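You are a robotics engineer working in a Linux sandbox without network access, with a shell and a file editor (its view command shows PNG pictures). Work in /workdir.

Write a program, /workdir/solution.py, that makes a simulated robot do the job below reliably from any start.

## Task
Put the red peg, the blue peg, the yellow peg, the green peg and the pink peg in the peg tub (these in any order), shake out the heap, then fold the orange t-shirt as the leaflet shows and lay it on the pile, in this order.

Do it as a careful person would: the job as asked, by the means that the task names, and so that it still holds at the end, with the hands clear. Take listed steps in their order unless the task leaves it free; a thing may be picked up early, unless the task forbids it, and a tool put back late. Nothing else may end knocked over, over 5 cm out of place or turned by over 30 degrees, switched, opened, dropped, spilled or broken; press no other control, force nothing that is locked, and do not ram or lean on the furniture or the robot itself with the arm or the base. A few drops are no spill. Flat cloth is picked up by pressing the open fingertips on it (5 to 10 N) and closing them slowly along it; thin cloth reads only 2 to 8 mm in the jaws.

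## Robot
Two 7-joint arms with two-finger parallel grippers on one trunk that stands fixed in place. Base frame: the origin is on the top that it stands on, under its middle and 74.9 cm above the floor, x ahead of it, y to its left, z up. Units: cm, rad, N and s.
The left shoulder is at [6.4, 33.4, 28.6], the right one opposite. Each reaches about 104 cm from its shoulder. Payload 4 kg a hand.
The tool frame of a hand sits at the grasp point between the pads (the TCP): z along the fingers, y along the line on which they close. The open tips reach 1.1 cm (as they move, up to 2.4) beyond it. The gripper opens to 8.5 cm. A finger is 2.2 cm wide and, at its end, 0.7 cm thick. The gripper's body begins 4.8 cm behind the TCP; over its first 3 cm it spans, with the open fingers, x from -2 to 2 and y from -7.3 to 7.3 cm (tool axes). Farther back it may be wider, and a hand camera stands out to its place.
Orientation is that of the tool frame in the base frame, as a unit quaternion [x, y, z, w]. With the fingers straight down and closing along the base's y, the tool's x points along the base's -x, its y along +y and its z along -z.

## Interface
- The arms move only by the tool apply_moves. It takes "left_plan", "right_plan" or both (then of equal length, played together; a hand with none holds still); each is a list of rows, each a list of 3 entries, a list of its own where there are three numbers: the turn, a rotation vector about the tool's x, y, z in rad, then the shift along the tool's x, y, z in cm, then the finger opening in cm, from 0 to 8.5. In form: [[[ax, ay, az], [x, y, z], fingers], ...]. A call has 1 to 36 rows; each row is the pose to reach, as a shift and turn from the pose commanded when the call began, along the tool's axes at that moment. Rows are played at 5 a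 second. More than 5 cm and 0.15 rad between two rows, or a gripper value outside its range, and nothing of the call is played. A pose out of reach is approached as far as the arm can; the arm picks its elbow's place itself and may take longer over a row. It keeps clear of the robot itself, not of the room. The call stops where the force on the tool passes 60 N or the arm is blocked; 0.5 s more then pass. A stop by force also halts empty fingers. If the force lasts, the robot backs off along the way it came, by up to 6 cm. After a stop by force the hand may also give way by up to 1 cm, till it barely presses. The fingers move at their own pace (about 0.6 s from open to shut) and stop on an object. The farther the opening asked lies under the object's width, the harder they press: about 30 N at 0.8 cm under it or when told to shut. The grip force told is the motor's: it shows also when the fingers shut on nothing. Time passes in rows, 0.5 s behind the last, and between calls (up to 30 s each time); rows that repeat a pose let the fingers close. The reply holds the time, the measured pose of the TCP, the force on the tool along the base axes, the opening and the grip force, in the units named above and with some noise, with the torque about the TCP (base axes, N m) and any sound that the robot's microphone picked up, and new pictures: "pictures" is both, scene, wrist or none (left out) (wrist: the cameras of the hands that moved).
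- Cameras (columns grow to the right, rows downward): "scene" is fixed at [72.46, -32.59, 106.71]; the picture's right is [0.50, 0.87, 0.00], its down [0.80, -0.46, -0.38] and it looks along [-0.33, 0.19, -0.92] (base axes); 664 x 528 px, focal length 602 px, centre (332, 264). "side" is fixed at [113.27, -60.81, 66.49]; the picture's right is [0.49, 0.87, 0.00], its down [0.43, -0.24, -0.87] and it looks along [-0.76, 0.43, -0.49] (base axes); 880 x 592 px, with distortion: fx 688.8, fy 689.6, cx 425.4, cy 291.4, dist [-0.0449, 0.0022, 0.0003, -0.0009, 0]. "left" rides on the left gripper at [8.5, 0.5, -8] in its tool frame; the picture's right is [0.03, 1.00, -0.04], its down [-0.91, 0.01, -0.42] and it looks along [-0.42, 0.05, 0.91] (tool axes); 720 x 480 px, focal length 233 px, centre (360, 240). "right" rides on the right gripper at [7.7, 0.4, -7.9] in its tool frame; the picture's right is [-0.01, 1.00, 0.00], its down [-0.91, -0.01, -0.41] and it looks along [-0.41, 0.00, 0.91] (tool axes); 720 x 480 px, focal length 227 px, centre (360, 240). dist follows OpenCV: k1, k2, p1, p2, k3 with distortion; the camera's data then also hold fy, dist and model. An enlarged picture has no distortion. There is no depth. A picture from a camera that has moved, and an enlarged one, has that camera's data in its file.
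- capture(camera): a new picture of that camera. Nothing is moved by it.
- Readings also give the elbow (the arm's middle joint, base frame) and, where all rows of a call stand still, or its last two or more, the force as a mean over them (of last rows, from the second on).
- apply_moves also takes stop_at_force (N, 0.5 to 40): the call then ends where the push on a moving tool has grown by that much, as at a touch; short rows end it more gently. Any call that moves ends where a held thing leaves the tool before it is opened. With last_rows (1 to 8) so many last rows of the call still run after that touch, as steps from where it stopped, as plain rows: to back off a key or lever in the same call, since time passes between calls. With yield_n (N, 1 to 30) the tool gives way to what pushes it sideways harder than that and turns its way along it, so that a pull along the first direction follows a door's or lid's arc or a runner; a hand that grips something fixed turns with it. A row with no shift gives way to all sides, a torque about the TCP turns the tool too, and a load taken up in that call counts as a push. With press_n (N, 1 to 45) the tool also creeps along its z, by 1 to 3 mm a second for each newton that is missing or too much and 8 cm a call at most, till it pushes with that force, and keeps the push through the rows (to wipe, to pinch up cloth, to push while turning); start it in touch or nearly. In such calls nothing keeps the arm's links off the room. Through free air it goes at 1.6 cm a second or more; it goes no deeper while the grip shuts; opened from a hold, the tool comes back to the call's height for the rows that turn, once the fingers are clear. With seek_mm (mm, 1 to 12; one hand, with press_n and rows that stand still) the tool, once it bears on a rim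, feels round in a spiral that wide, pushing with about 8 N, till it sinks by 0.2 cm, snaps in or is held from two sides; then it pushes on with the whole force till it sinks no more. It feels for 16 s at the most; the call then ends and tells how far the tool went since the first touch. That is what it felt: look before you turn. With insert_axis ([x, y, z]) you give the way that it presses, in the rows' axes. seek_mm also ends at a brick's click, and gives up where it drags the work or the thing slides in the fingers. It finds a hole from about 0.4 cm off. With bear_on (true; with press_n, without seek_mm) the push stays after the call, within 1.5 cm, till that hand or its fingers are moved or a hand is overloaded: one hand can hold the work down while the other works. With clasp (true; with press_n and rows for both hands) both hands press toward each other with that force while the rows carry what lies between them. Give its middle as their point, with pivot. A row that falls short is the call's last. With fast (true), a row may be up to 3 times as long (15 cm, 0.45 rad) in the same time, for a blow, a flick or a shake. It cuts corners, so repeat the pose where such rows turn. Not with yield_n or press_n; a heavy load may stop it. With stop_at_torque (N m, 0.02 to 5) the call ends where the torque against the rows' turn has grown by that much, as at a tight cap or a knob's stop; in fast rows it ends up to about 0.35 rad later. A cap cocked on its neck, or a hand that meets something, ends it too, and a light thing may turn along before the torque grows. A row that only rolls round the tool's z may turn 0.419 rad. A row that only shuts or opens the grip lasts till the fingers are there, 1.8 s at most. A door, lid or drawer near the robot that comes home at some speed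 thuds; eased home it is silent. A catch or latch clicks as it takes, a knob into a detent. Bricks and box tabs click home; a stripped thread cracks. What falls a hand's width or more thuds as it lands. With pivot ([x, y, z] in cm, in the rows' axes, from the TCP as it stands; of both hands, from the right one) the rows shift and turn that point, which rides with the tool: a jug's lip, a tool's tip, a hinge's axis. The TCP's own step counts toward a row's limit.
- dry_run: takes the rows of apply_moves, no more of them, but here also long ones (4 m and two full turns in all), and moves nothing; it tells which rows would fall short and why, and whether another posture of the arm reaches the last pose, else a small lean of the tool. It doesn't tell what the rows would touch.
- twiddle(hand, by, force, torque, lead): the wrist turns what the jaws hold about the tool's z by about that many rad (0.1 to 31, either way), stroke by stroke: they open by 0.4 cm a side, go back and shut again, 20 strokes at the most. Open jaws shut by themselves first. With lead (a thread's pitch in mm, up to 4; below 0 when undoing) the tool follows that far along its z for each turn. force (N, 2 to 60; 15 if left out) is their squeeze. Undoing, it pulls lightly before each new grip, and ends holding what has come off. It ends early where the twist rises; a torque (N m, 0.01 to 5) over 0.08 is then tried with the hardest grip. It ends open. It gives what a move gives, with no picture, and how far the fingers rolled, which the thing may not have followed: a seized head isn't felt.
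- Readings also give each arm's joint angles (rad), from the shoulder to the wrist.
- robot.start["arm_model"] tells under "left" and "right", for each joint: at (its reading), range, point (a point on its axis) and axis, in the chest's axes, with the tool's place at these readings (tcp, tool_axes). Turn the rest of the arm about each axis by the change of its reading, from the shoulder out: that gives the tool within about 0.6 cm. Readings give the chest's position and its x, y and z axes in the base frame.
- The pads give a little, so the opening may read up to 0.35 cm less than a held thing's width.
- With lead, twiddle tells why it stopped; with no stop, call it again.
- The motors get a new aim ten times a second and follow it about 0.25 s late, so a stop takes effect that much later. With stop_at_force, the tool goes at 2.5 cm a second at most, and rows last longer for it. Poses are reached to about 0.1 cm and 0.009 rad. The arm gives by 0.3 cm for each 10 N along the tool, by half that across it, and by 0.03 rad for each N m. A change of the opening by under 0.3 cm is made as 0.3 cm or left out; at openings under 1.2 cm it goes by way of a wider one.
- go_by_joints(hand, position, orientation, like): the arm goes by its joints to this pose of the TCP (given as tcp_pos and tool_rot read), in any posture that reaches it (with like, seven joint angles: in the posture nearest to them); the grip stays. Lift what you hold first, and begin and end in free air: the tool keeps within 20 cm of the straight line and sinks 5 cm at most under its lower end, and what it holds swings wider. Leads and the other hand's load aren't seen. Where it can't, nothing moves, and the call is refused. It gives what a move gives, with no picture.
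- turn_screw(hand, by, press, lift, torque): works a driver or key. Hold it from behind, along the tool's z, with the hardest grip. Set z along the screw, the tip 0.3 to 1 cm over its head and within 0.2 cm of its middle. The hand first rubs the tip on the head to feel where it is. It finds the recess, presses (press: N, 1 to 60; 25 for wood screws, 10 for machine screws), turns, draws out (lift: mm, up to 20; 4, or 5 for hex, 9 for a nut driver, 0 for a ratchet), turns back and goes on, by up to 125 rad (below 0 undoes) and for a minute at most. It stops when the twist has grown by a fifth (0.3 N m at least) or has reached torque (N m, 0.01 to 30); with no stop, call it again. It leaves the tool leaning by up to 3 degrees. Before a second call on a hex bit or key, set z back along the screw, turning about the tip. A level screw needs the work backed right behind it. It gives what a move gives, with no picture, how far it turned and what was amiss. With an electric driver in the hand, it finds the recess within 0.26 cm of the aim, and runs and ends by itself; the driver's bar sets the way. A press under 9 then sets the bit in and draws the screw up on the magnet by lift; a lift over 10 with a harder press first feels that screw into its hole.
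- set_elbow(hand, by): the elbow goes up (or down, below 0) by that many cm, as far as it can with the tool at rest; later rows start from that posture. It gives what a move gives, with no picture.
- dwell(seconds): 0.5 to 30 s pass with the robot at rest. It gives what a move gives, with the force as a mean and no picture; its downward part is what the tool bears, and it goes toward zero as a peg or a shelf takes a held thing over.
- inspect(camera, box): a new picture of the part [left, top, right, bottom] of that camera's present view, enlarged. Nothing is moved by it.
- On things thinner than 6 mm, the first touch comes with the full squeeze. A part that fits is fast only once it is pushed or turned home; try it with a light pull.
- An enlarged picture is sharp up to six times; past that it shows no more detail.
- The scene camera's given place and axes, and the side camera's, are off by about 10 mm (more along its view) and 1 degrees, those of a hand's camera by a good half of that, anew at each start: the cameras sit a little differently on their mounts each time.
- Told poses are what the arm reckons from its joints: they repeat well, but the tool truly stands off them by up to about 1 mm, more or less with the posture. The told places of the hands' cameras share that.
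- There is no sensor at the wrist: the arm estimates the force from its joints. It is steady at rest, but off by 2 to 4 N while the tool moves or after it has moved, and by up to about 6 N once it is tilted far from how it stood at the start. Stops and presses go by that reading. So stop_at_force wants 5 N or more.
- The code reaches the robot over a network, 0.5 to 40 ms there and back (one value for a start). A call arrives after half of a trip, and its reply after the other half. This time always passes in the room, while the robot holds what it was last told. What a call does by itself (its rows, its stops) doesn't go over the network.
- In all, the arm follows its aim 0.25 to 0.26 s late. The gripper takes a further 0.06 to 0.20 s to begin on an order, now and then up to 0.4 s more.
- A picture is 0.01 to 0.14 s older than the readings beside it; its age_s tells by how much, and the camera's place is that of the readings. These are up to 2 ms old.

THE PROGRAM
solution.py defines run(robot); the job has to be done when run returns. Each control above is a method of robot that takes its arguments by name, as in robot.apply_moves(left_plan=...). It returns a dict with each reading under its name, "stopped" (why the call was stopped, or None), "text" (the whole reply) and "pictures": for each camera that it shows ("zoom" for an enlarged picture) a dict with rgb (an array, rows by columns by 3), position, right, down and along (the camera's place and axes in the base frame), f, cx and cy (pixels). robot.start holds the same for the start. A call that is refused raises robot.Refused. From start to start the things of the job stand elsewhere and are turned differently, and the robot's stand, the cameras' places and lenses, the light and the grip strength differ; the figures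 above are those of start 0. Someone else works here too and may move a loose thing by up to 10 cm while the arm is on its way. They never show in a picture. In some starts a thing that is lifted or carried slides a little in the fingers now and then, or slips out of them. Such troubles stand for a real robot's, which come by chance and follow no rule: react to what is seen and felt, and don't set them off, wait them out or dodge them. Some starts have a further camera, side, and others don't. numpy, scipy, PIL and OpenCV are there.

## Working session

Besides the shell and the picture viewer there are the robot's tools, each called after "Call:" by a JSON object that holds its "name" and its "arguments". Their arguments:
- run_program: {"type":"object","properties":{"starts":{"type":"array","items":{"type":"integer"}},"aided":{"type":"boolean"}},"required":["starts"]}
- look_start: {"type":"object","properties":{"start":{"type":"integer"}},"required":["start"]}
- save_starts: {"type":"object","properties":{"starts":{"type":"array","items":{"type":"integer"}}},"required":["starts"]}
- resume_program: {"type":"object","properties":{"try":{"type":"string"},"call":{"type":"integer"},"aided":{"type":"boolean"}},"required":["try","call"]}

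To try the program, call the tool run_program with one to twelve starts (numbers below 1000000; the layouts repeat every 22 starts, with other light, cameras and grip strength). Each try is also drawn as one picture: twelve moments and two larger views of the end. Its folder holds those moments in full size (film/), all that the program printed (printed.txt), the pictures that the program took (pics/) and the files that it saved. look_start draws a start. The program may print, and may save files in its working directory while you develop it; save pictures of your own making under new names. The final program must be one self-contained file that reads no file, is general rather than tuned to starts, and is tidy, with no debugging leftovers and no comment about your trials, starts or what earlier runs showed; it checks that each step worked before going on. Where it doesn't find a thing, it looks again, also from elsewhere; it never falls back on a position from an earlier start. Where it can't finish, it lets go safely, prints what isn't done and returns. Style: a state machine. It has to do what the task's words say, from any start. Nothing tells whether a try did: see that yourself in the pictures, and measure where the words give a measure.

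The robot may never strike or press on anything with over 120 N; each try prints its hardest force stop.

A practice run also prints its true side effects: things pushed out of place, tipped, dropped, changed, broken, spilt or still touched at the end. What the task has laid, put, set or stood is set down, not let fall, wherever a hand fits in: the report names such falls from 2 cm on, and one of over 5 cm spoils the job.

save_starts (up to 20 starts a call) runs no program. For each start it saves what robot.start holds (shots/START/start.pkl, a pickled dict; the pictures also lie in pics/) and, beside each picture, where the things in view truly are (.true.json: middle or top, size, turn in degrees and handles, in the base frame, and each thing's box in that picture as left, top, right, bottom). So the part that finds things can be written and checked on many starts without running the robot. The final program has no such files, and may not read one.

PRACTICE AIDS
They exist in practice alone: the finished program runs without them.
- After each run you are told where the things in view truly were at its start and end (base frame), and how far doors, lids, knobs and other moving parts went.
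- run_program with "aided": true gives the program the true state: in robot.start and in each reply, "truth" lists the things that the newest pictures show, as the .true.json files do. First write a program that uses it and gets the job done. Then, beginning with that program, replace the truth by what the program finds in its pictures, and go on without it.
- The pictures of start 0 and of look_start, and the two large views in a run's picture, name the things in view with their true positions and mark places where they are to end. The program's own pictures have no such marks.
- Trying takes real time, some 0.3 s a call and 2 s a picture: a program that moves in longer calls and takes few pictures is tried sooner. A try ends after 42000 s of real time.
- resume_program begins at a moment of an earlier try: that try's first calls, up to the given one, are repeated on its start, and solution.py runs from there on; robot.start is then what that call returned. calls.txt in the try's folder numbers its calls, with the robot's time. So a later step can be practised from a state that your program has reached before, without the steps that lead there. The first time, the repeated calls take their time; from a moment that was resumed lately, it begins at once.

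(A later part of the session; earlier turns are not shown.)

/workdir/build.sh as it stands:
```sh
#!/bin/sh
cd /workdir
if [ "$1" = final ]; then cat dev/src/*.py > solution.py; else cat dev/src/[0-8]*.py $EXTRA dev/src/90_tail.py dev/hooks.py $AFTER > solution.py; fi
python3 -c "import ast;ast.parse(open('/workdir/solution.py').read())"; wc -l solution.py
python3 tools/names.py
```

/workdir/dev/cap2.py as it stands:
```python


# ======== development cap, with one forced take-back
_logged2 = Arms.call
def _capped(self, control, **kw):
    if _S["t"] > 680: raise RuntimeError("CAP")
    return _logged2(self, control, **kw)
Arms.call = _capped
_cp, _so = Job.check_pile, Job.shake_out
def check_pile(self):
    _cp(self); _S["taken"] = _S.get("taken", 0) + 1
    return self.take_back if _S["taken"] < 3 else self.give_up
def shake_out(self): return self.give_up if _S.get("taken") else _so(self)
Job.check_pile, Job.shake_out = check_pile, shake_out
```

```bash
cd /workdir && cat dev/src/50* dev/src/60*
```

```text
# ---------------------------------------------------------------- the job

# How far ahead in its frame, and how high, the hands are while hanging cloth is laid down.
LAY_BY_HEM = ((42.5, 46), (42.5, 38), (39.5, 32), (6.5, 2.2), (1.5, 1.0))
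LAY_BY_SHOULDERS = ((0, 44), (0, 36), (3, 30), (32, 2.2), (37, 1.0))
LAY_ON_PILE = ((14.2, 25), (14.2, 21), (9.7, 17.7), (-5.1, 4.2), (-8.1, 1.2), (-13.1, 1.2))
LAY_BY_DIAGONAL = ((27, 34), (27, 24), (4, 2.5), (0, 1.5))
LAY_BY_ONE_END = ((40, 52), (40, 44), (3, 5), (0, 2))
TUB_SLOTS = ((-3.4, 0.0), (3.4, 0.0), (0.0, 0.0), (-1.7, 1.0), (1.7, 1.0))


class Job:
    """The state machine. Each state is a method that does one step, checks it and returns the next state."""

    def __init__(self, robot):
        self.room = Room()
        self.arms = Arms(robot, self.room)
        self.eyes = Eyes(self.arms)
        self.cloth = Cloth(self.arms, self.room)
        self.pile = Tray(self.arms, "pile", "pile", PILE_BOARD, PILE, PILE_TOP)
        self.board = Tray(self.arms, "board", "tub", PEG_BOARD, TUB, TUB_TOP)
        self.undone = ["put the pegs in the tub", "shake out the heap", "fold the t-shirt", "lay it neatly on the pile"]
        self.fallback = self.survey
        self.visits = {}
        self.views = []
        self.stowed = set()
        self.pegs = self.peg = self.peg_in_hand = None
        self.shirt = self.laid = self.frame = self.layout = self.cover = self.after_pile = None
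        self.widest = 0.0
        self.stands_tried = []

    def run(self):
        state = self.survey
        while state:
            try:
                state = state()
            except Trouble as trouble:
                print(f"{state.__name__}: {trouble}")
                remedies = ((self.recover, 16), (self.give_up, 1), (self.stop, 3))
                state = next((remedy for remedy, most in remedies if self.again(remedy.__name__, most)), None)
        if self.undone:
            print("Not done: " + "; ".join(self.undone))

    def again(self, what, most):
        """Count an attempt at something; false once there have been more than `most`."""
        self.visits[what] = self.visits.get(what, 0) + 1
        return self.visits[what] <= most

    def done(self, *steps):
        self.undone = [step for step in self.undone if step not in steps]

    # ---- getting out of trouble

    def recover(self):
        self.clear_hands()
        return self.fallback

    def give_up(self):
        self.fallback, self.after_pile = self.stop, self.return_board
        self.clear_hands()
        return self.return_pile

    def stop(self):
        self.fallback = self.stop
        self.clear_hands()

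    def clear_hands(self):
        """Set down whatever is held, open the fingers and take both hands to their rests."""
        arms, room = self.arms, self.room
        full = [hand for hand in HANDS if arms.grip[hand] < 2 and arms.opening(hand) > arms.grip[hand] + 0.08
                and arms.tip(hand)[2] > room.highest(arms.tip(hand), 1.0) + 2.5]
        if full and self.again("set down", 2):
            tips = np.array([arms.tip(hand) for hand in full])
            shifts = room.grid.xy[::2, ::2].reshape(-1, 2) - tips[:, :2].mean(0)
            cost = norm(shifts) + sum(5 * strain(hand, tip + xyz(shifts, 0.0))
                                      + 9 * over(10.0, room.grid.at(np.minimum(room.clear, room.inland), tip[:2] + shifts))
                                      for hand, tip in zip(full, tips))
            places = tips[:, :2] + shifts[np.argmin(cost)]
            arms.go({hand: [Way(xyz(place, z), arms.grip[hand]) for z in (max(tips[:, 2].max(), room.table + 8), room.table + 7)]
                     for hand, place in zip(full, places)})
            arms.nudge({hand: (room.surface(place) + 0.6 - arms.tip(hand)[2]) * UP for hand, place in zip(full, places)},
                       pace=(0.5, 0.1), stop_at_force=7)
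        self.visits["set down"] = 0
        arms.nudge({hand: 0.3 * UP for hand in HANDS}, grip=2.8)
        if self.again("go to rest", 3):
            if any(norm(arms.tip(hand) - REST[hand]) > 2 for hand in HANDS) and self.visits["go to rest"] != 2:
                arms.part()
            arms.travel({}, 16.0)
        else:
            for hand in sorted(HANDS, key=lambda h: SIDE[h] * arms.tip(h)[1]):
                arms.unwind(hand, [*REST[hand], azimuth(hand, REST[hand]), 0, 0])
        self.visits["go to rest"] = 0

    # ---- looking

    def look(self, points, height, clearance=14.0):
        """A view of places on the table from about that far above them."""
        points = xyz(points, self.room.table)
        way = Way((points.min(0) + points.max(0)) / 2 + height * UP, 4.0, sees=points)
        hand = min(HANDS, key=lambda h: self.arms.cost({h: [way]}) + 0.005 * norm(self.arms.tip(h) - way.at))
        self.arms.travel({hand: way}, clearance)
        return self.eyes.take(hand)

    def survey(self):
        arms = self.arms
        if not self.again("survey", 3):
            return self.stop
        arms.rise(41.0)
        shift = 7.0 * (self.visits["survey"] - 1)
        for k, (x, y, z, heading, tilt) in enumerate(((48, 25, 48, 0, 40), (40, 22, 46, 90, 22), (44, 24, 35, -50, 14))):
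            poses = {hand: [x + shift, SIDE[hand] * (y + shift), z, SIDE[hand] * deg(heading),
                            *(deg(tilt) * along(SIDE[hand] * deg(heading)))] for hand in HANDS}
            if k == 0:
                for hand in sorted(HANDS, key=lambda h: SIDE[h] * arms.tip(h)[1]):
                    arms.unwind(hand, poses[hand])
            else:
                arms.play({hand: [np.array([*pose, 4.0])] for hand, pose in poses.items()}, BRISK, hold=1)
            self.views += [self.eyes.take(hand) for hand in HANDS]
        self.eyes.calibrate(self.views)
        return self.touch_table if self.room.survey(self.views) else self.survey

    def touch_table(self):
        """Feel for the table's height at a bare place."""
        arms, room = self.arms, self.room
        bare = room.grid.depth(room.bare & (room.clear > 0))
        places = xyz(room.grid.xy[bare > 5], 0.0)
        costs = {hand: strain(hand, places) + 0.03 * norm(places[:, :2] - room.heap) + 0.3 * over(11.0, bare[bare > 5])
                 for hand in HANDS}
        ways = {hand: Way(places[np.argmin(costs[hand])] + 2.5 * UP, 0.0, 0.0, deg(90), tilt=0.0) for hand in HANDS}
        hand = min(HANDS, key=lambda h: arms.cost({h: [ways[h]]}))
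        arms.travel({hand: ways[hand]}, 16.0)
        if not arms.nudge({hand: -5.5 * UP}, pace=(0.25, 0.1), stop_at_force=6):
            raise Trouble("the table was not felt")
        room.table = arms.tip(hand)[2] + 0.13
        arms.nudge({hand: 4 * UP})
        return self.study_pile

    def study_pile(self):
        room = self.room
        self.fallback = self.study_pile
        if not self.again("study pile", 3):
            return self.survey
        self.views.append(self.look(room.pile.corners((34, 30)), 24.0 + 8 * self.visits["study pile"], 16.0))
        self.eyes.calibrate(self.views)
        aimed, found = room.pile, find_pile(self.views[-1], room)
        room.pile = found or aimed
        room.update()
        return self.choose_peg if found and norm(found.origin - aimed.origin) < 7 else self.study_pile

    # ---- pegs

    def choose_peg(self):
        """See which pegs are still outside the tub and pick the next one."""
        room = self.room
        self.fallback = self.choose_peg
        doubts = self.visits.get("look for pegs", 0)
        view = self.look(room.board.corners((36, 30)) + 8 * min(doubts, 1) * along(2.0 * doubts), 38.0 + 4 * doubts, 16.0)
        tub = find_tub(view, room)
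        room.tub = tub or room.tub
        room.board = find_board(view, room)
        room.update()
        self.pegs = {colour: peg for colour, peg in find_pegs(view, room, Grid(room.board, (76, 66), 0.2)).items()
                     if colour not in self.stowed or abs(peg.length - PEG_LENGTH) < 1 and self.visits[colour] < 3}
        self.stowed -= set(self.pegs)
        if not (tub and (self.pegs or len(self.stowed) == len(PEG_COLOURS))) and self.again("look for pegs", 4):
            return self.choose_peg
        if tub and self.pegs and self.again("peg", 16):
            self.peg = min(self.pegs.values(), key=lambda p: (self.visits.get(p.colour, 0), norm(p.frame.origin - tub.origin)))
            return self.take_peg
        if len(self.stowed) < len(PEG_COLOURS):
            return self.stop
        self.done("put the pegs in the tub")
        return self.make_room

    def take_peg(self):
        """Look at the peg from close above till the hand is well placed, and pick it up."""
        arms, peg = self.arms, self.peg
        self.again(peg.colour, 0)
        others = [other for other in self.pegs.values() if other is not peg]

        def way(height):
            shift, opening, level = peg_grip(peg, others, self.room)
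            return Way(xyz(peg.frame.world((shift, 0)), level + height), opening, peg.frame.angle + math.pi / 2,
                       deg(10), deg(42 if self.visits[peg.colour] < 3 else 56), deg(16))

        hand = min(HANDS, key=lambda h: arms.cost({h: [way(9.0), way(0.5)]}) + 4 * self.visits.get((peg.colour, h), 0))
        self.again((peg.colour, hand), 0)
        for _ in range(3):
            arms.travel({hand: way(9.0)}, 14.0, {hand: [way(0.5)]})
            aimed, peg = peg, find_pegs(self.eyes.take(hand), self.room, Grid(peg.frame, (30, 30), 0.1)).get(peg.colour)
            if not peg:
                return self.choose_peg
            off = np.abs(aimed.frame.local(peg.frame.origin))
            if off[1] < 0.8 and off[0] < 0.8 + abs(PEG_LENGTH - peg.length) / 2:
                peg = peg if peg.length > PEG_LENGTH - 0.8 else aimed
                break
        arms.go({hand: [way(3.0)]}, {hand: [way(0.5)]})
        touched = arms.go({hand: [way(0.5)]}, pace=GENTLE, stop_at_force=8)
        arms.nudge({hand: (0.3 if touched else -0.1) * UP}, grip=0.6)
        if not 0.8 < arms.opening(hand) < 2.6:
            arms.nudge({hand: [0.3 * UP, 0.3 * UP, 8 * UP]}, grip=4.0)
            return self.choose_peg
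        pose = arms.pose(hand)
        self.peg_in_hand = (peg.frame.origin - pose[:2]) @ along(pose[3]), pose[4:6] @ along(pose[3])
        arms.go({hand: [replace(way(8.0), grip=0.6)]})
        return self.stow_peg

    def stow_peg(self):
        """Lower the peg, as level as it lay, into the next free slot of the tub."""
        arms, room = self.arms, self.room
        hand = min(HANDS, key=arms.grip.get)
        (slot, layer), (ahead, pitch) = TUB_SLOTS[min(len(self.stowed), 4)], self.peg_in_hand
        kept = float(np.clip(pitch, -deg(28), deg(28)))

        def way(height, offset=0.0):
            return Way(xyz(room.tub.world((slot, 0)) - offset, room.table + height), 0.6, room.tub.angle,
                       pitch=kept, tilt=0.0, cant=deg(16))

        for _ in range(3):
            arms.travel({hand: way(12.0)}, 9.0, {hand: [way(TUB_FLOOR + 1)]})
            tub = find_tub(self.eyes.take(hand), room)
            if not tub or norm(tub.origin - room.tub.origin) < 1.5:
                break
            room.tub = tub
            room.update()
        if arms.opening(hand) < 0.8:
            raise Trouble("the peg left the fingers")
        offset = ahead * along(arms.pose(hand)[3])
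        lowest = way(TUB_FLOOR + 0.5 + max(layer, PEG_LENGTH / 2 * math.sin(abs(pitch - kept))), offset)
        arms.go({hand: [way(TUB_TOP + 1.5, offset)]}, {hand: [lowest]})
        arms.go({hand: [lowest]}, pace=(0.4, 0.1), stop_at_force=7)
        arms.nudge({hand: 0.1 * UP}, grip=2.7)
        arms.go({hand: [replace(way(8.0, offset), grip=2.7)]})
        self.stowed.add(self.peg.colour)
        return self.choose_peg

    # ---- shaking out and spreading

    def make_room(self):
        """Slide the peg board aside if the shirt can't well be folded where it stands."""
        room, board = self.room, self.board
        self.fallback = self.make_room
        if board.home:
            self.see_board()
        self.layout = Layout(room, self.pile)
        if self.layout.cost > CRAMPED and board.is_home() and self.again("make room", 2):
            least, best = self.layout.cost - 4, None
            stands, sliding = board.stands([room.heap + 9 * along(a) for a in range(6)])
            sliding += 5 * np.abs(stands.angle - room.board.angle) - 0.8 * norm(stands.origin - self.layout.middle)
            for _, stand in stands.few(sliding, 3):
                with room.as_if(**board.things(stand)):
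                    cost = Layout(room, self.pile).cost + board.plan(stand)[0]
                if cost < least:
                    least, best = cost, stand
            if best:
                board.slide(best)
                return self.make_room
        self.laid = Frame(room.heap, 0.0).corners((34, 34))
        self.fallback = self.shake_out
        return self.shake_out

    def see_board(self):
        """Look for the peg board and its tub where they should stand, then where they came from."""
        room, expected = self.room, self.room.board
        for frame, height in itertools.product((expected, self.board.came_from), (38.0, 46.0)):
            vars(room).update(self.board.things(frame))
            view = self.look(frame.corners((40, 30)), height, 16.0)
            tub = find_tub(view, room)
            if tub:
                room.tub = tub
                room.board = find_board(view, room)
                return room.update()
        vars(room).update(self.board.things(expected))
        raise Trouble("the tub is not to be seen")

    def see_shirt(self, height=0.5):
        """Look at where the shirt was left, and from elsewhere if it is not all in view."""
        room, points = self.room, self.laid
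        for attempt in range(4):
            view = self.look(points, 46.0)
            shirt = Shirt(view, room, Grid(Frame(points.mean(0), 0.0), (110, 110), 0.5), height)
            if not shirt.found:
                points = Frame(self.layout.middle + 20 * along(2.1 * attempt), 0.0).corners((50, 50))
                continue
            frame, size = shirt.grid.rectangle(shirt.mask)
            rim = shirt.grid.depth(shirt.mask)
            self.laid = points = cv2.convexHull((shirt.outline + 3 * unit(shirt.outline - shirt.centre)).astype(np.float32))[::2, 0]
            around = shirt.tones[(rim < -0.9) & (rim > -2), 2]
            if 4 * np.isnan(around).mean() + np.mean(around < -1.3) < 0.03 or attempt > 1:
                view = self.eyes.enlarge(view, xyz(frame.corners(size + 4), room.table))
                self.shirt = Shirt(view, room, Grid(Frame(frame.origin, 0.0), (72, 72), 0.125), height)
                if self.shirt.found:
                    return self.shirt
        raise Trouble("the t-shirt is not to be seen")

    def trail(self, spot, shakes):
        """Lift the shirt by one spot, shake it and draw it out on the table; returns where the spot ends."""
        arms, cloth, table = self.arms, self.cloth, self.room.table
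        spot, outline = cloth.level_spot(spot), np.array([(-2, 4), (48, 8), (48, -8), (-2, -4)])
        places = Places.roomy(self.room, outline)
        cost = places.crowding(self.room, outline)
        cost += np.minimum(pair_strain(places.at((0, 0)), places.at((46, 0))), pair_strain(places.at((46, 0)), places.at((0, 0))))
        cost += 0.05 * norm(places.at((23, 0))[:, :2] - self.layout.middle)
        (_, lane), hand = min(((places.best(cost + arms.cost({h: [cloth.over_spot(spot, 0.0)]}) + strain(h, places.at((0, 0)))
                                            + strain(h, places.at((40, 0), 52))), h) for h in HANDS), key=lambda c: c[0][0])
        top = xyz(lane.world((28, 0)), table + 57)
        lift = [Way(xyz(spot.at, table + 16)), Way((xyz(self.shirt.centre, table + 30) + top) / 2), Way(top)]
        lay = [Way(xyz(lane.world((ahead, 0)), table + height)) for ahead, height in LAY_BY_ONE_END]
        lay[-1].at[2] += self.room.surface(lane.origin) - table
        cloth.pinch({hand: spot}, {hand: lift}, 16.0)
        arms.go({hand: lift}, {hand: lay}, pace=BRISK)
        if shakes:
            cloth.shake([hand], -0.4 * along(azimuth(hand, top)), 10.0, shakes)
        arms.go({hand: lay})
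        cloth.check_held([hand])
        self.laid = lane.world([(-4, 8), (52, 12), (52, -12), (-4, -8)])
        cloth.let_go([hand], 5.5)
        return lane.origin

    def shake_out(self):
        """Hanging from any spot, the shirt's lowest point is an end of it; from that end, the opposite one."""
        if not self.again("shake out", 7):
            return self.give_up
        shirt, self.widest = self.see_shirt(), 0.0
        rim = [shirt.spot(shirt.outermost(along(a)), 2.0) for a in np.radians(np.arange(0, 360, 30))]
        held = self.trail(min(rim, key=lambda spot: min(strain(h, xyz(spot.at, 0.0)) for h in HANDS)
                              + 0.5 * over(10.0, self.room.grid.at(self.room.clear, spot.at))
                              - 0.1 * norm(spot.at - shirt.centre)), 3)
        shirt = self.see_shirt()
        held = self.trail(shirt.spot(shirt.farthest(held)), 1)
        shirt = self.see_shirt()
        tail = shirt.farthest(held)
        self.relay([self.cloth.level_spot(shirt.spot(end)) for end in (tail, shirt.farthest(tail))], DIAGONAL + 1,
                   LAY_BY_DIAGONAL, np.array([(-2, 25), (26, 10), (26, -10), (-2, -25)]),
                   lambda places: 0.5 * places.one_hand((20, 0)))
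        return self.judge

    def judge(self):
        """See how the shirt lies, and what brings it nearer to lying flat and face down where it can be folded."""
        self.fallback = self.judge
        shirt = self.see_shirt()
        frame, follows = shirt.match()
        self.frame, here = frame, Places(frame.origin, frame.angle)
        hem, top = follows[RIM[:, 0] < 0.1].sum(), follows[RIM[:, 0] > 24].sum()
        hem_off = norm(frame.local(shirt.corners(frame, deg(135))) - [HEM, HEM * MIRROR]).max()
        collar_off = norm(shirt.collar(frame) - [NECK, NECK * MIRROR]).max()
        body, yoke = shirt.covers(frame, (2, 31), (-13, 14)), shirt.covers(frame, (31, 38), (-13, 14))
        slack = 0.2 * self.visits.get("lay", 0)
        hem_lies, top_lies = hem_off < 2.4 + slack and hem > 15, collar_off < 2.4 + slack and yoke > 0.96
        self.measures = dict(hem=hem, top=top, hem_off=hem_off, collar_off=collar_off, body=body, yoke=yoke, area=shirt.area, sun=shirt.grid.area(shirt.sun), fold=self.layout.folding(here)[0], move=self.layout.moving_on(here)[0])  # DEV
        if hem_lies and top_lies and body > 0.97 and shirt.area > 1250 and not shirt.face_up:
            if self.layout.folding(here, BODY)[0] < self.layout.moving_on(here)[0] + 8 or not self.again("move the shirt", 2):
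                return self.fold_sides
        if not self.again("lay", 14):
            return self.give_up
        if shirt.area > self.widest + 60:
            self.widest, self.visits["lay_by_hem"], self.visits["lay_by_shoulders"] = shirt.area, 0, 0
        for possible, state in ((hem_lies, self.lay_by_hem), (top > 25 - 10 * hem_lies and yoke > 0.85, self.lay_by_shoulders),
                                (hem > 8 and follows.sum() > 24, self.lay_by_hem)):
            if possible and self.again(state.__name__, 2):
                self.visits["lay_by_hem" if state == self.lay_by_shoulders else "lay_by_shoulders"] = 0
                return state
        return self.shake_out

    def corner_spot(self, corner, edge, body):
        """A pinch at a corner, from which an edge runs one way and the body another."""
        return self.cloth.level_spot(Spot(corner + 1.6 * edge + 1.1 * body, body, 3.6), corner + 9 * (edge + body))

    def lay_by_hem(self):
        shirt, frame = self.shirt, self.frame
        spots = [self.corner_spot(corner, -side * frame.left, frame.ahead)
                 if norm(frame.local(corner) - HEM * (1, side)) < 3 else self.cloth.level_spot(shirt.spot(corner))
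                 for side, corner in zip((1, -1), shirt.corners(frame, deg(135)))]
        self.relay(spots, 31.0, LAY_BY_HEM, OUTLINE, self.layout.spreading, shirt.face_up)
        return self.judge

    def lay_by_shoulders(self):
        shirt, frame = self.shirt, self.frame
        spots = [self.corner_spot(shirt.nearest(frame.world(SHOULDER_TIP * (1, side))), -side * frame.left, -frame.ahead)
                 for side in (1, -1)]
        self.relay(spots, 31.0, LAY_BY_SHOULDERS, OUTLINE, self.layout.spreading, shirt.face_up)
        return self.judge

    def relay(self, spots, widest, path, outline, wish, flip=None):
        """Lift the shirt by two spots, draw them taut, shake it and lay it down again.

        It is laid where its outline has room and `wish` costs least, turned over or not if `flip` tells.
        """
        arms, cloth, table, centre = self.arms, self.cloth, self.room.table, self.shirt.centre
        places = Places.roomy(self.room, outline)
        cost = places.crowding(self.room, outline) + wish(places)
        (first, highest), (last, _) = path[0], path[-1]
        half, choices = widest / 2 - 2, []
        low = list(itertools.product(np.linspace(last, 0.75 * last + 0.25 * first, 5), (half + 1, -half - 1)))
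        cost += 0.4 * np.max([over(3.5, self.room.grid.at(self.room.clear, places.at(point))) for point in low], 0) ** 2
        for pair in (spots, spots[::-1]):
            grasp = dict(zip(HANDS, pair))
            picking = arms.cost({hand: [cloth.over_spot(spot, 0.0)] for hand, spot in grasp.items()})
            picking += pair_strain(xyz(pair[0].at, 0.0), xyz(pair[1].at, 0.0))
            lying = np.sign((first - last) * across(centre - pair[1].at) @ (pair[0].at - pair[1].at))
            for side in (1, -1) if flip is None else (-lying if flip else lying,):
                laying = sum(places.two_hands((ahead, half), side, height) for ahead, height in (path[0], path[-1]))
                for least, frame in places.few(cost + laying, 4):
                    ends = {hand: [Way(xyz(frame.world((ahead, SIDE[hand] * side * half)), table + height))
                                   for ahead, height in (path[0], path[-1])] for hand in HANDS}
                    choices.append((least + picking + arms.cost(ends), frame, side, grasp))
        _, frame, side, grasp = min(choices, key=lambda choice: choice[0])
        left, right = grasp["left"].bite, grasp["right"].bite
        middle, angle, span = (left + right) / 2, float(angle_of(left - right)), float(norm(left - right))
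        final = frame.angle + side * math.pi / 2
        top = xyz(frame.world((0.6 * first + 0.4 * last, 0)), table + highest + 5)
        lift = cloth.abreast((xyz(middle, table), angle, span), (xyz(0.6 * middle + 0.4 * centre, table + 15), angle, span),
                             (xyz((centre + top[:2]) / 2, table + highest - 6), angle, span), (top, final, span))
        cloth.pinch(grasp, lift)
        self.laid = frame.world(outline)
        arms.go(lift, pace=(7.0, 0.2))
        cloth.check_held(HANDS)
        span = cloth.stretch(widest)
        cloth.shake(HANDS, -0.7 * np.sign(frame.ahead[0] + 1e-6) * frame.ahead, 4.5, 2)
        floor, forward = self.room.surface(frame.world(low[:2])).max(), np.sign(last - first) * frame.ahead
        floors = [max(floor, self.room.highest(frame.world(low), 2.5))] * (len(path) - 1) + [floor]
        lay = cloth.abreast(cloth.line(), *[(xyz(frame.world((ahead, 0)), max(table + height, floor + 0.8)), final, span)
                                            for (ahead, height), floor in zip(path, floors)])
        for path in lay.values():
            path.append(Way(path[-1].at + xyz(cloth.free_stroke(path[-1].at, forward, 5.0 * bool(flip)), 0.0)))
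        cloth.lay(lay, 4.0)
```

```bash
cd /workdir && cat dev/src/70* dev/src/90*; cat dev/hooks.py
```

```text
    # ---- folding

    def fold_sides(self):
        """Fold each side over by its hem corner and by its sleeve's seam, so that the sleeve lies back on it."""
        cloth, shirt, frame = self.cloth, self.shirt, self.frame
        self.done("shake out the heap")
        self.visits["lay"] = self.visits["tuck"] = 0
        if not self.again("fold", 4):
            return self.give_up
        foot = np.mean([shirt.edge(frame.world((5, 0)), side * frame.left) for side in (1, -1)], 0)
        axis = unit(frame.world(shirt.collar(frame).mean(0)) - foot)
        self.frame = frame = Frame(foot - 5 * axis, float(angle_of(axis)))
        for k, side in enumerate((1, -1)):
            shirt, inward = self.see_shirt() if k else shirt, -side * frame.left
            sleeve = min(17.0, side * frame.local(shirt.edge(frame.world((33, 0)), -inward))[1] - 1.3)
            seam = Spot(frame.world((33, side * sleeve)), inward, 3.0)
            hem = self.corner_spot(shirt.corners(frame, deg(135))[k], frame.ahead, inward)
            folds = []
            for spot, crease, stroke in ((cloth.level_spot(seam), 8.8, 1.0), (hem, 8.0, 3.2)):
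                ahead, left = frame.local(spot.bite)
                folds.append(Fold(spot, frame.world((ahead, 2 * side * crease - left)), 1.5, stroke))
            together, singly = cloth.folders(folds), [cloth.folders([fold]) for fold in folds]
            for _, work in [together] if together[0] < singly[0][0] + singly[1][0] + 10 else singly:
                cloth.fold(work)
        return self.fold_hem

    def fold_hem(self):
        """Check the strip that the sides have left, and fold its hem up to the collar."""
        self.fallback = self.fold_hem
        shirt = self.see_shirt()
        frame, size = shirt.rectangle(self.frame.angle)
        if size[0] < FOLDED[0] + 4:
            return self.check_packet
        self.measures = dict(length=size[0], width=size[1], out=shirt.sticks_out(frame, size), off=self.frame.local(frame.origin)[1], **{f"w{v}": norm(shirt.edge(frame.world((v - 21, 0)), frame.left) - shirt.edge(frame.world((v - 21, 0)), -frame.left)) for v in (3, 20, 35)})  # DEV
        if np.abs(self.frame.local(shirt.outline)[:, 1]).max() > FOLDED[1] / 2 + 1.6 and self.again("tuck", 3):
            return self.tuck
        if not (self.good_enough(abs(size[1] - FOLDED[1]) - 2.2, NECK[0] - 2.5 - size[0], shirt.sticks_out(frame, size) - 2.5)
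                and self.again("fold the hem", 7)):
            return self.shake_out
        crease, folds = size[0] / 2 - FOLDED[0] - 0.8, []
        for side in (1, -1):
            spot = self.cloth.level_spot(Spot(shirt.rear_corner(frame, side) + 0.9 * frame.ahead, frame.ahead, 3.8, deg(30), 0.1))
            ahead, left = frame.local(spot.bite)
            folds.append(Fold(spot, frame.world((2 * crease - ahead, left)), 2.2, 4.5))
        self.cloth.fold(self.cloth.folders(folds)[1])
        self.frame = frame
        self.laid = frame.world([(-4, 13), (25, 13), (25, -13), (-4, -13)])
        return self.check_packet

    def tuck(self):
        """Fold in what still stands out at a side of the strip."""
        frame, outline = self.frame, self.frame.local(self.shirt.outline)
        ahead, left = outline[np.argmax(np.abs(outline[:, 1]))]
        side = np.sign(left)
        spot = self.cloth.level_spot(Spot(frame.world((ahead, left - 0.8 * side)), -side * frame.left, 3.0))
        target = frame.world((ahead, side * np.clip(17.0 - abs(left), 1.0, 5.5)))
        self.cloth.fold(self.cloth.folders([Fold(spot, target, 2.2, 2.5)])[1])
        return self.fold_hem

    def good_enough(self, *excesses):
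        """Whether no measure is over its limit; the last attempt at folding is judged less strictly."""
        return max(excesses) < (0.0 if self.visits["fold"] < 3 else 1.5)

    def check_packet(self):
        """Check the folded shirt, wherever it lies."""
        self.fallback = self.check_packet
        shirt = self.see_shirt(0.8)
        if self.on_pile().mean() > 0.1:
            return self.check_pile
        self.cover, self.pile.top = None, PILE_TOP
        self.frame, size = shirt.rectangle(self.frame.angle)
        self.measures = dict(length=size[0], width=size[1], out=shirt.sticks_out(self.frame, size), fill=shirt.area / size.prod())  # DEV
        neat = self.good_enough(*np.abs(size - FOLDED) - 2.2, shirt.sticks_out(self.frame, size) - 1.6)
        if neat and not shirt.face_up:
            return self.fetch_pile if self.again("fetch the pile", 7) else self.give_up
        self.after_pile = self.shake_out
        return self.return_pile

    # ---- the pile

    def on_pile(self):
        """Which of the shirt's points lie over the pile."""
        return (np.abs(self.room.pile.local(self.shirt.points)) < np.divide(PILE, 2)).all(1)

    def see_pile(self):
        """Look for the pile where it should stand, then where it came from, till it shows in the middle of a view."""
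        room = self.room
        expected = aimed = room.pile
        for height in (36.0, 44.0, 40.0, 52.0, 44.0):
            view = self.look(aimed.corners((36, 32)), height, 16.0)
            if self.cover is None:
                pile = find_pile(view, room)
            else:
                shirt = Shirt(view, room, Grid(aimed, (60, 60), 0.25), PILE_TOP + 1.2)
                pile = shirt.found and Frame(Frame(shirt.centre, aimed.angle).world(-self.cover), aimed.angle)
            if not pile:
                aimed = self.pile.came_from if aimed is expected and self.pile.came_from else expected
                continue
            room.pile = Frame(pile.origin, aimed.angle + wrap(pile.angle - aimed.angle, math.pi))
            room.update()
            if norm(pile.origin - aimed.origin) < 7:
                return room.pile
            aimed = room.pile
        raise Trouble("the pile is not to be seen")

    def closed_end(self, side):
        """The spots at which the hands take the folded shirt."""
        return {hand: Spot(self.shirt.rear_corner(self.frame, SIDE[hand] * side) + self.frame.ahead, self.frame.ahead,
                           5.5, deg(15), 0.15, 0.45) for hand in HANDS}

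    def carry(self, spots, pile):
        """The ways of the hands that lift the folded shirt by its closed end and lay it on a pile, turned over."""
        left, right = (spots[hand].bite for hand in HANDS)
        middle, angle, span, ahead = (left + right) / 2, float(angle_of(left - right)), norm(left - right), self.frame.ahead
        side, table = -np.sign(across(ahead) @ (left - right)), self.room.table
        stops = [(xyz(middle + v * ahead, table + z), angle, span) for v, z in ((0, 0), (4.5, 8), (13, 19), (14, 30))]
        shorter = FOLDED[0] - np.ptp(self.shirt.outline @ ahead)
        stops += [(xyz(pile.world((v + shorter / 2, 0)), table + PILE_TOP + z), pile.angle + side * math.pi / 2, span - 0.2)
                  for v, z in LAY_ON_PILE]
        ways = self.cloth.abreast(*stops)
        for left, right in zip(*ways.values()):
            for way in (left, right):
                way.jaws, way.slack, way.rigid = angle_of(left.at - right.at) + math.pi / 2, deg(15), 10.0
                way.cant, way.lean = deg(16 if way.at[2] < table + PILE_TOP + 2 else 48), np.zeros(2)
        return ways

    def carrying(self, pile):
        """The cost of laying the folded shirt on the pile in that frame, and the hands' side there."""
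        choices = []
        with self.room.as_if(pile=pile):
            for side in (1, -1):
                spots = self.closed_end(-side)
                _, worst, total = self.arms.plan({hand: [self.cloth.over_spot(spots[hand], 0.0), *path]
                                                  for hand, path in self.carry(spots, pile).items()}, from_here=False)
                choices.append((worst + 0.3 * total, side))
        return min(choices)

    def fetch_pile(self):
        """Slide the pile to where both hands can lay the shirt on it, if they can't where it stands."""
        pile = self.see_pile()
        stands = sorted(((cost + self.carrying(stand)[0] + 8 * sum(stand.near(tried) for tried in self.stands_tried), stand)
                         for cost, stand, _ in self.layout.pile_stands(7, walk(self.shirt.outline, 5.0)[0])),
                        key=lambda stand: stand[0])
        least, stand = np.inf, pile
        for cost, other in stands:
            if cost < least and not other.near(pile):
                cost += 1.5 * self.pile.plan(other)[0]
            if cost < least:
                least, stand = cost, other
        self.stands_tried.append(stand)
        if not stand.near(pile):
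            self.pile.slide(stand)
            if not self.see_pile().near(stand, 2.5, deg(8)):
                return self.check_packet
        return self.lay_on_pile

    def lay_on_pile(self):
        """Lift the folded shirt by its closed end and lay it down the other way, so that it is turned over."""
        cloth, pile = self.cloth, self.room.pile
        self.frame = self.see_shirt(0.8).rectangle(self.frame.angle)[0]
        spots = self.closed_end(-self.carrying(pile)[1])
        ways = self.carry(spots, pile)
        cloth.pinch(spots, ways, 15.0)
        self.laid = pile.corners((32, 28))
        carry, lay = ({hand: path[part] for hand, path in ways.items()} for part in np.s_[:-5, -5:])
        self.arms.go(carry, lay, pace=(3.0, 0.12), hold=2)
        cloth.check_held(HANDS)
        cloth.lay(lay, 4.5, GENTLE)
        self.stands_tried.clear()
        return self.check_pile

    def check_pile(self):
        """Check that the shirt lies neatly on the pile, with its edges on the pile's and its print on top."""
        pile, shirt = self.room.pile, self.see_shirt(PILE_TOP + 1.2)
        self.cover, self.pile.top = pile.local(shirt.centre), FULL_PILE_TOP - 1
        frame, size = shirt.rectangle(pile.angle)
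        off_edges = np.abs(pile.local(frame.corners(size)) - pile.local(pile.corners(PILE))).max()
        self.measures = dict(length=size[0], width=size[1], dv=pile.local(frame.origin)[0], du=pile.local(frame.origin)[1], turn=math.degrees(frame.angle - pile.angle), edges=off_edges, out=shirt.sticks_out(frame, size), fill=shirt.area / size.prod())  # DEV
        neat = shirt.face_up and max(*np.abs(size - PILE), off_edges) < 2.4 and shirt.sticks_out(frame, size) < 1.5
        if neat:
            self.done("fold the t-shirt", "lay it neatly on the pile")
        elif self.visits["fold"] < 3 and self.again("take back", 4):
            return self.take_back
        self.after_pile = self.return_board
        return self.return_pile

    def take_back(self):
        """Lift the shirt off the pile and put it down where it was folded, to begin anew."""
        arms, cloth, room = self.arms, self.cloth, self.room
        points = self.shirt.points[self.shirt.grid.depth(self.shirt.mask)[self.shirt.mask] > 3]
        spot = Spot(points[np.argmin(norm(points - room.pile.origin))], room.pile.ahead, 5.0, thickness=1.0)
        spot = cloth.level_spot(spot, self.shirt.centre)
        ways = [Way(xyz(xy, room.table + z)) for xy, z in ((spot.at, 42), (self.frame.origin, 42), (self.frame.origin, 6))]
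        hand = min(HANDS, key=lambda h: arms.cost({h: [cloth.over_spot(spot, 0.0), *ways]}))
        cloth.pinch({hand: spot}, {hand: ways}, 18.0)
        self.laid = self.frame.corners((36, 36))
        arms.go({hand: ways})
        cloth.check_held([hand])
        cloth.let_go([hand], 5.5)
        return self.check_packet

    def return_pile(self):
        self.fallback = self.return_pile
        return self.put_back(self.pile, self.see_pile, self.after_pile)

    def return_board(self):
        self.fallback = self.return_board
        return self.put_back(self.board, self.see_board, self.stop)

    def put_back(self, tray, see, then):
        """Slide a board back to where it stood, and see that it stands there."""
        step = f"put the {tray.board} back in its place"
        if tray.home and self.again(step, 5):
            see()
            if not tray.is_home():
                tray.slide(tray.home)
                return self.fallback
        elif not tray.is_home():
            self.undone.append(step)
        self.visits[step], self.fallback = 0, then
        return then

def run(robot):
    Job(robot).run()


# ======== development hooks
import os, time, pickle, traceback, builtins
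_lf = open("log.txt", "a"); _t0 = time.time(); _S = {"n": 0, "truth": {}, "t": 0, "pic": 0, "job": None}
def print(*a, **k):
    _lf.write(" ".join(str(x) for x in a) + "\n"); _lf.flush()
def _r(v, n=1): return np.round(np.asarray(v, float), n).tolist()
def _short(t):
    for a, b in (("the force on the tool changed by as much as was asked; the commanded pose now lies on the row's line, as far along as the tool got", "TOUCH"), (", approached as far as the arm can", ""), (" (1 is at the shoulder)", ""), ("; the commanded pose is now the measured one", ""), (" (the readings are from after the stop)", "")): t = t.replace(a, b)
    return t
_call = Arms.call
def _logged(self, control, **kw):
    _S["n"] += 1
    try: rep = _call(self, control, **kw)
    except Trouble as e:
        print("   REFUSED", control, e); raise
    _S["t"] = self.now["t"]
    if "truth" in rep:
        tr = rep["truth"]; tr = tr["things"] if isinstance(tr, dict) else tr
        for x in tr: _S["truth"][x["name"]] = dict(x, call=_S["n"])
    rows = len(kw.get("left_plan") or kw.get("right_plan") or [])
    o = f"   c{_S['n']} [{time.time()-_t0:.0f}s] t={self.now['t']} {control[:7]}{rows or ''}"
    for h in HANDS:
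        if h + "_plan" in kw or kw.get("hand") == h:
            p = self.pose(h)
            o += f" {h[0].upper()}{_r(p[:3])} h{math.degrees(p[3]):.0f} l{_r(np.degrees(p[4:6]),0)} o{self.opening(h)} F{_r(self.force(h),0)} sw{self.swivel(h):.0f}".replace(", ", ",").replace(".0,", ",").replace(".0]", "]")
    extra = [l for l in rep["text"].split("\n") if not l.startswith(("t:", "left_", "right_", "chest", "left joints", "right joints", "taken", "truth", "stops so far")) and "times; it has" not in l]
    if extra and control == "apply_moves": o += " !! " + _short(" / ".join(extra))[:200] + f" qL{self.now['left_joint angles']} qR{self.now['right_joint angles']}" * ("reach" in rep["text"])
    if control in ("capture", "inspect"):
        _S["pic"] += 1; pic = dict(next(iter(rep["pictures"].values())))
        pic["rgb"] = cv2.imencode(".jpg", np.asarray(pic["rgb"], np.uint8)[..., ::-1], [cv2.IMWRITE_JPEG_QUALITY, 97, cv2.IMWRITE_JPEG_SAMPLING_FACTOR, cv2.IMWRITE_JPEG_SAMPLING_FACTOR_444])[1]
        pickle.dump(dict(pic=pic, hand=kw["camera"], truth=_S["truth"], state=_S.get("state"), zoom=control == "inspect", mem=_memory()), open(f"p{_S['n']:03d}.pkl", "wb"))
        sh = _S["truth"].get("orange t-shirt")
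        if sh and control == "inspect": o += f" # open {sh['lies_open']} top {sh['top_z']} own {[_r(c[:2],0) for c in sh['own_corners']]} neck {_r(sh['neck'],0)}"
    print(o)
    return rep
Arms.call = _logged
def _plain(v): return ("F", v.origin, v.angle) if isinstance(v, Frame) else v
def _memory():
    j = _S["job"]
    if j is None: return None
    r = j.room
    return dict(room={k: _plain(getattr(r, k)) for k in ("table", "leaflet", "pile", "board", "tub", "heap")}, top=np.packbits(r.top), bare=np.packbits(r.bare),
                error=j.eyes.error, tint=j.eyes.tint, grip=dict(j.arms.grip),
                job={k: _plain(v) for k, v in vars(j).items() if k not in ("room", "arms", "eyes", "cloth", "views", "shirt", "peg", "pegs", "fallback", "layout", "pile", "board", "stands_tried") and not callable(v)})
def _wrap_state(name):
    f = getattr(Job, name)
    def g(self, *a, **k):
        _S["state"] = name; print(f"== {name} t={_S['t']} c{_S['n']}")
        out = f(self, *a, **k)
        if name in ("survey", "touch_table", "study_pile"): print("   room", {k: (_r(v.origin), round(math.degrees(v.angle))) if isinstance(v, Frame) else v for k, v in vars(self.room).items() if k in ("table", "leaflet", "pile", "board", "tub", "heap")})
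        if name == "make_room": print("   bench", {s: (round(c, 1), _r(f.origin), round(math.degrees(f.angle))) for s, (c, f) in self.layout.benches.items()})
        if name in ("see_pile",): t = _S["truth"].get("folded cream t-shirt", {}); print("   pile", _r(self.room.pile.origin), round(math.degrees(self.room.pile.angle), 1), "true", t.get("centre"), t.get("yaw"))
        return out
    g.__name__ = name; setattr(Job, name, g)
for _n, _f in list(vars(Job).items()):
    if callable(_f) and not isinstance(_f, staticmethod) and _n not in ("__init__", "run", "again", "look", "see_shirt", "carry", "closed_end", "carrying", "done", "good_enough", "on_pile", "corner_spot", "put_back") and not _n.startswith("_"): _wrap_state(_n)
Job.measures = property(None, lambda self, m: print(f"   M c{_S['n']}", _S.get("state"), " ".join(f"{k}={float(v):.3g}" if abs(float(v)) < 100 else f"{k}={v:.0f}" for k, v in m.items()), "at", _r(self.frame.origin, 0), round(math.degrees(self.frame.angle)) % 360, "open", _S["truth"].get("orange t-shirt", {}).get("lies_open")))
_plan = Arms.plan
def _lplan(self, ways, from_here=True):
    t = time.process_time(); out = _plan(self, ways, from_here)
    if from_here and out[1] > 5: print(f"   plan worst {out[1]:.1f} {time.process_time()-t:.2f}s", {h: [_r(w.at, 0) for w in ws if w] for h, ws in ways.items()} if out[1] > 15 else "")
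    return out
Arms.plan = _lplan
def run(robot):
    try:
        _S["job"] = job = Job(robot)
        job.run()
    except Exception:
        print(traceback.format_exc())
    print(f"END t={_S['t']} real={time.time()-_t0:.0f} cpu={time.process_time():.0f}")
```

```bash
cd /workdir && sed -n 222,360p dev/src/10_arms.py
```

```text
            cost += 0.1 * np.abs(shifts)
        keep = cost < cost.min() + 12
        poses = np.column_stack([tips, heading, lean, np.full(len(tips), way.grip)])
        return Stances(hand, poses[keep], cost[keep], self.room, 450)

    def _viewpoints(self, hand, way, cameras, heading, lean):
        """The fingertips' places for these places of the camera, and the cost of what it would miss."""
        offset, camera_axes, half_field = self.mount[hand]
        axes = tool_axes(heading, lean)
        rays = unit(way.sees - cameras[:, None]) @ axes
        seen = rays @ camera_axes.T
        outside = over(np.abs(np.arctan2(seen[..., :2], seen[..., 2:])), np.arctan(half_field) - 0.05).sum(-1)
        covered = over(np.arctan2(-rays[..., 0], rays[..., 2]), math.atan2(offset[0] - 1.8, 2.5 - offset[2]))
        return cameras - axes @ offset + tip_offset(axes, way.grip), 25 * (outside + covered).max(1)

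    def plan(self, ways, from_here=True):
        """The cheapest poses through each hand's ways, and the cost of the worst point and of the whole.

        For a way that is None, the hand stays as it stands now.
        """
        count = len(next(iter(ways.values())))
        stances, steps = {}, {}
        for hand in HANDS if from_here else ways:
            path = [None] * from_here + ways.get(hand, [None] * count)
            still = Stances(hand, self.pose(hand)[None], 0.0, self.room)
            still.cost[:] = 0
            known = {key: self.stances(hand, way) if way else still for key, way in {id(way): way for way in path}.items()}
            stances[hand] = [known[id(way)] for way in path]
            steps[hand] = [self._step_cost(a.poses, b.poses, *((way.turn, way.rigid) if a is not b and way else ()))
                           for a, b, way in zip(stances[hand], stances[hand][1:], path[1:])]
        extra = {hand: [0.0] * len(stances[hand]) for hand in stances}
        chosen = {hand: self._cheapest(stances[hand], steps[hand], extra[hand]) for hand in stances}
        for slim, hand in itertools.product((True, False), HANDS) if len(stances) == 2 else ():
            extra[hand] = [self.nearness(own.gaps_to(other, choice, slim)) for own, other, choice
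                           in zip(stances[hand], stances[OTHER[hand]], chosen[OTHER[hand]][0])]
            chosen[hand] = self._cheapest(stances[hand], steps[hand], extra[hand])
        worst = max((stance.cost + more)[choice] for hand in stances for stance, more, choice
                    in list(zip(stances[hand], extra[hand], chosen[hand][0]))[-count:])
        poses = {hand: np.array([s.poses[c] for s, c in zip(stances[hand], chosen[hand][0])])[-count:] for hand in ways}
        return poses, worst, sum(total for _, total in chosen.values())

    @staticmethod
    def _step_cost(before, after, turn=0.0, rigid=0.0):
        before, after = before.astype(np.float32), after.astype(np.float32)
        twist = np.abs(after[None, :, 3] - before[:, None, 3] - np.float32(turn))
        swing = np.hypot(after[None, :, 4] - before[:, None, 4], after[None, :, 5] - before[:, None, 5])
        stiff = 1.5 if max(before[0, 6], after[0, 6]) < 2 else 0.15
        short = 1 + 20 * math.exp(-norm(after[0, :3] - before[0, :3]) / 3)
        first, second = ((poses[:, 4:6] * along(poses[:, 3])).sum(1) for poses in (before, after))
        wrench = twist + np.abs(second - first[:, None])
        return short * (stiff * twist + 0.3 * swing) + 0.2 * twist ** 2 + 0.6 * swing ** 2 + rigid * wrench

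    @staticmethod
    def _cheapest(stances, steps, extra):
        total, back = stances[0].cost + extra[0], []
        for stance, step, more in zip(stances[1:], steps, extra[1:]):
            through = total[:, None].astype(np.float32) + step
            back.append(through.argmin(0))
            total = through.min(0) + stance.cost + more
        choices = [int(total.argmin())]
        for pointers in reversed(back):
            choices.insert(0, int(pointers[choices[0]]))
        return choices, float(total.min())

    def cost(self, ways):
        return self.plan(ways, from_here=False)[2]

    def route(self, ways, then):
        """Poses through the ways from which those in `then` can follow, and the cost of the worst point.

        More points are put in where the straight way between two poses is worse than either.
        """
        more = max(map(len, then.values()), default=0)
        for _ in range(3):
            count = len(next(iter(ways.values())))
            poses, worst, _ = self.plan({hand: path + then.get(hand, path[-1:] * more) for hand, path in ways.items()})
            paths = {hand: np.vstack([self.pose(hand), *poses.get(hand, [self.pose(hand)] * count)[:count]]) for hand in HANDS}
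            left, right = (Stances(hand, np.linspace(path[:-1], path[1:], 7).reshape(-1, 7), 0.0, self.room)
                           for hand, path in paths.items())
            cost = (np.maximum(left.cost, right.cost) + self.nearness(left.gaps(right))).reshape(7, count)
            excess = cost.max(0) - np.maximum(cost[0], cost[-1])
            if excess.max() < 2:
                break
            ways = {hand: list(path) for hand, path in ways.items()}
            for k, (hand, path) in itertools.product(np.flatnonzero(excess >= 2)[::-1], ways.items()):
                way = path[k] and replace(path[k], turn=path[k].turn / 2)
                path[k:k + 1] = [way and Way(paths[hand][k:k + 2, :3].mean(0), way.grip, turn=way.turn), way]
        return {hand: paths[hand][1:] for hand in ways}, max(worst, excess.max())

    # ---- moving

    def play(self, poses, pace=STEADY, hold=0, **options):
        """Go through the poses; returns whether a touch that was asked for ended the move."""
        paths = {hand: [self.pose(hand)] for hand in poses}
        for goals in zip(*poses.values()):
            stretches = [(path[-1], goal) for path, goal in zip(paths.values(), goals)]
            landing = pace[0] > 5 and any(goal[2] < min(start[2] - 1, self.room.table + 10) for start, goal in stretches)
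            rows = next((n for n in range(1, 60) if all(self._within(hand, np.linspace(*stretch, n + 1), STEADY if landing else pace)
                                                        for hand, stretch in zip(paths, stretches))), 60)
            for path, stretch in zip(paths.values(), stretches):
                path.extend(np.linspace(*stretch, rows + 1)[1:])
        paths = {hand: np.array(path[1:] + path[-1:] * hold) for hand, path in paths.items()}
        if pace[0] > 5:
            options["fast"] = True
        done, setbacks = 0, 0
        while done < len(next(iter(paths.values()))):
            part = {hand: path[done:done + 36] for hand, path in paths.items()}
            reply = self.call("apply_moves", pictures="none", **options,
                              **{hand + "_plan": self._rows(hand, path) for hand, path in part.items()})
            self.grip.update({hand: float(path[-1, 6]) for hand, path in part.items()})
            slipped = "left the tool" in (reply["stopped"] or "")
            if reply["stopped"] and not slipped:
                if "stop_at_force" in options:
                    return True
                raise Trouble(f"a move was stopped: {reply['stopped']}")
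            if "fast" in options and not slipped and self._misses(part)[-1] > 0.6:
                self.call("dwell", seconds=0.5)
            misses = self._misses(part)
            if not slipped and (misses[-1] < 1.5 or "press_n" in options):
                done += 36
                continue
            if slipped and any(self.opening(hand) < self.grip[hand] + 0.08 for hand in part if self.grip[hand] < 2):
                raise Trouble("what was held left the fingers")
            if setbacks > 2 or not (slipped or any([self.raise_elbow(hand) for hand in part])):
                self.meetings += "other arm" in reply["text"]
                raise Trouble("a move fell short")
            done, setbacks = done + int(misses.argmin()), setbacks + 1
        return False

    def _misses(self, paths):
        """How far the hands are from each row of their paths."""
        return np.max([norm((path - self.pose(hand))[:, :6] * [1, 1, 1, 0, 5, 5]) for hand, path in paths.items()], 0)

    @staticmethod
    def _within(hand, path, pace):
        """Whether these rows keep to a pace, and ask no more of the shoulder and the elbow than they can follow."""
        tcp, axes = tool_of(path)
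        turns = Rotation.from_matrix(axes[:-1].transpose(0, 2, 1) @ axes[1:]).magnitude()
        wrist = tcp - WRIST_TO_TCP * axes[..., 2]
```

```bash
cd /workdir && AFTER="dev/cap2.py" ./build.sh
```

```text
2241 solution.py
undefined spot pt 646
unused ['Arms.force']
```

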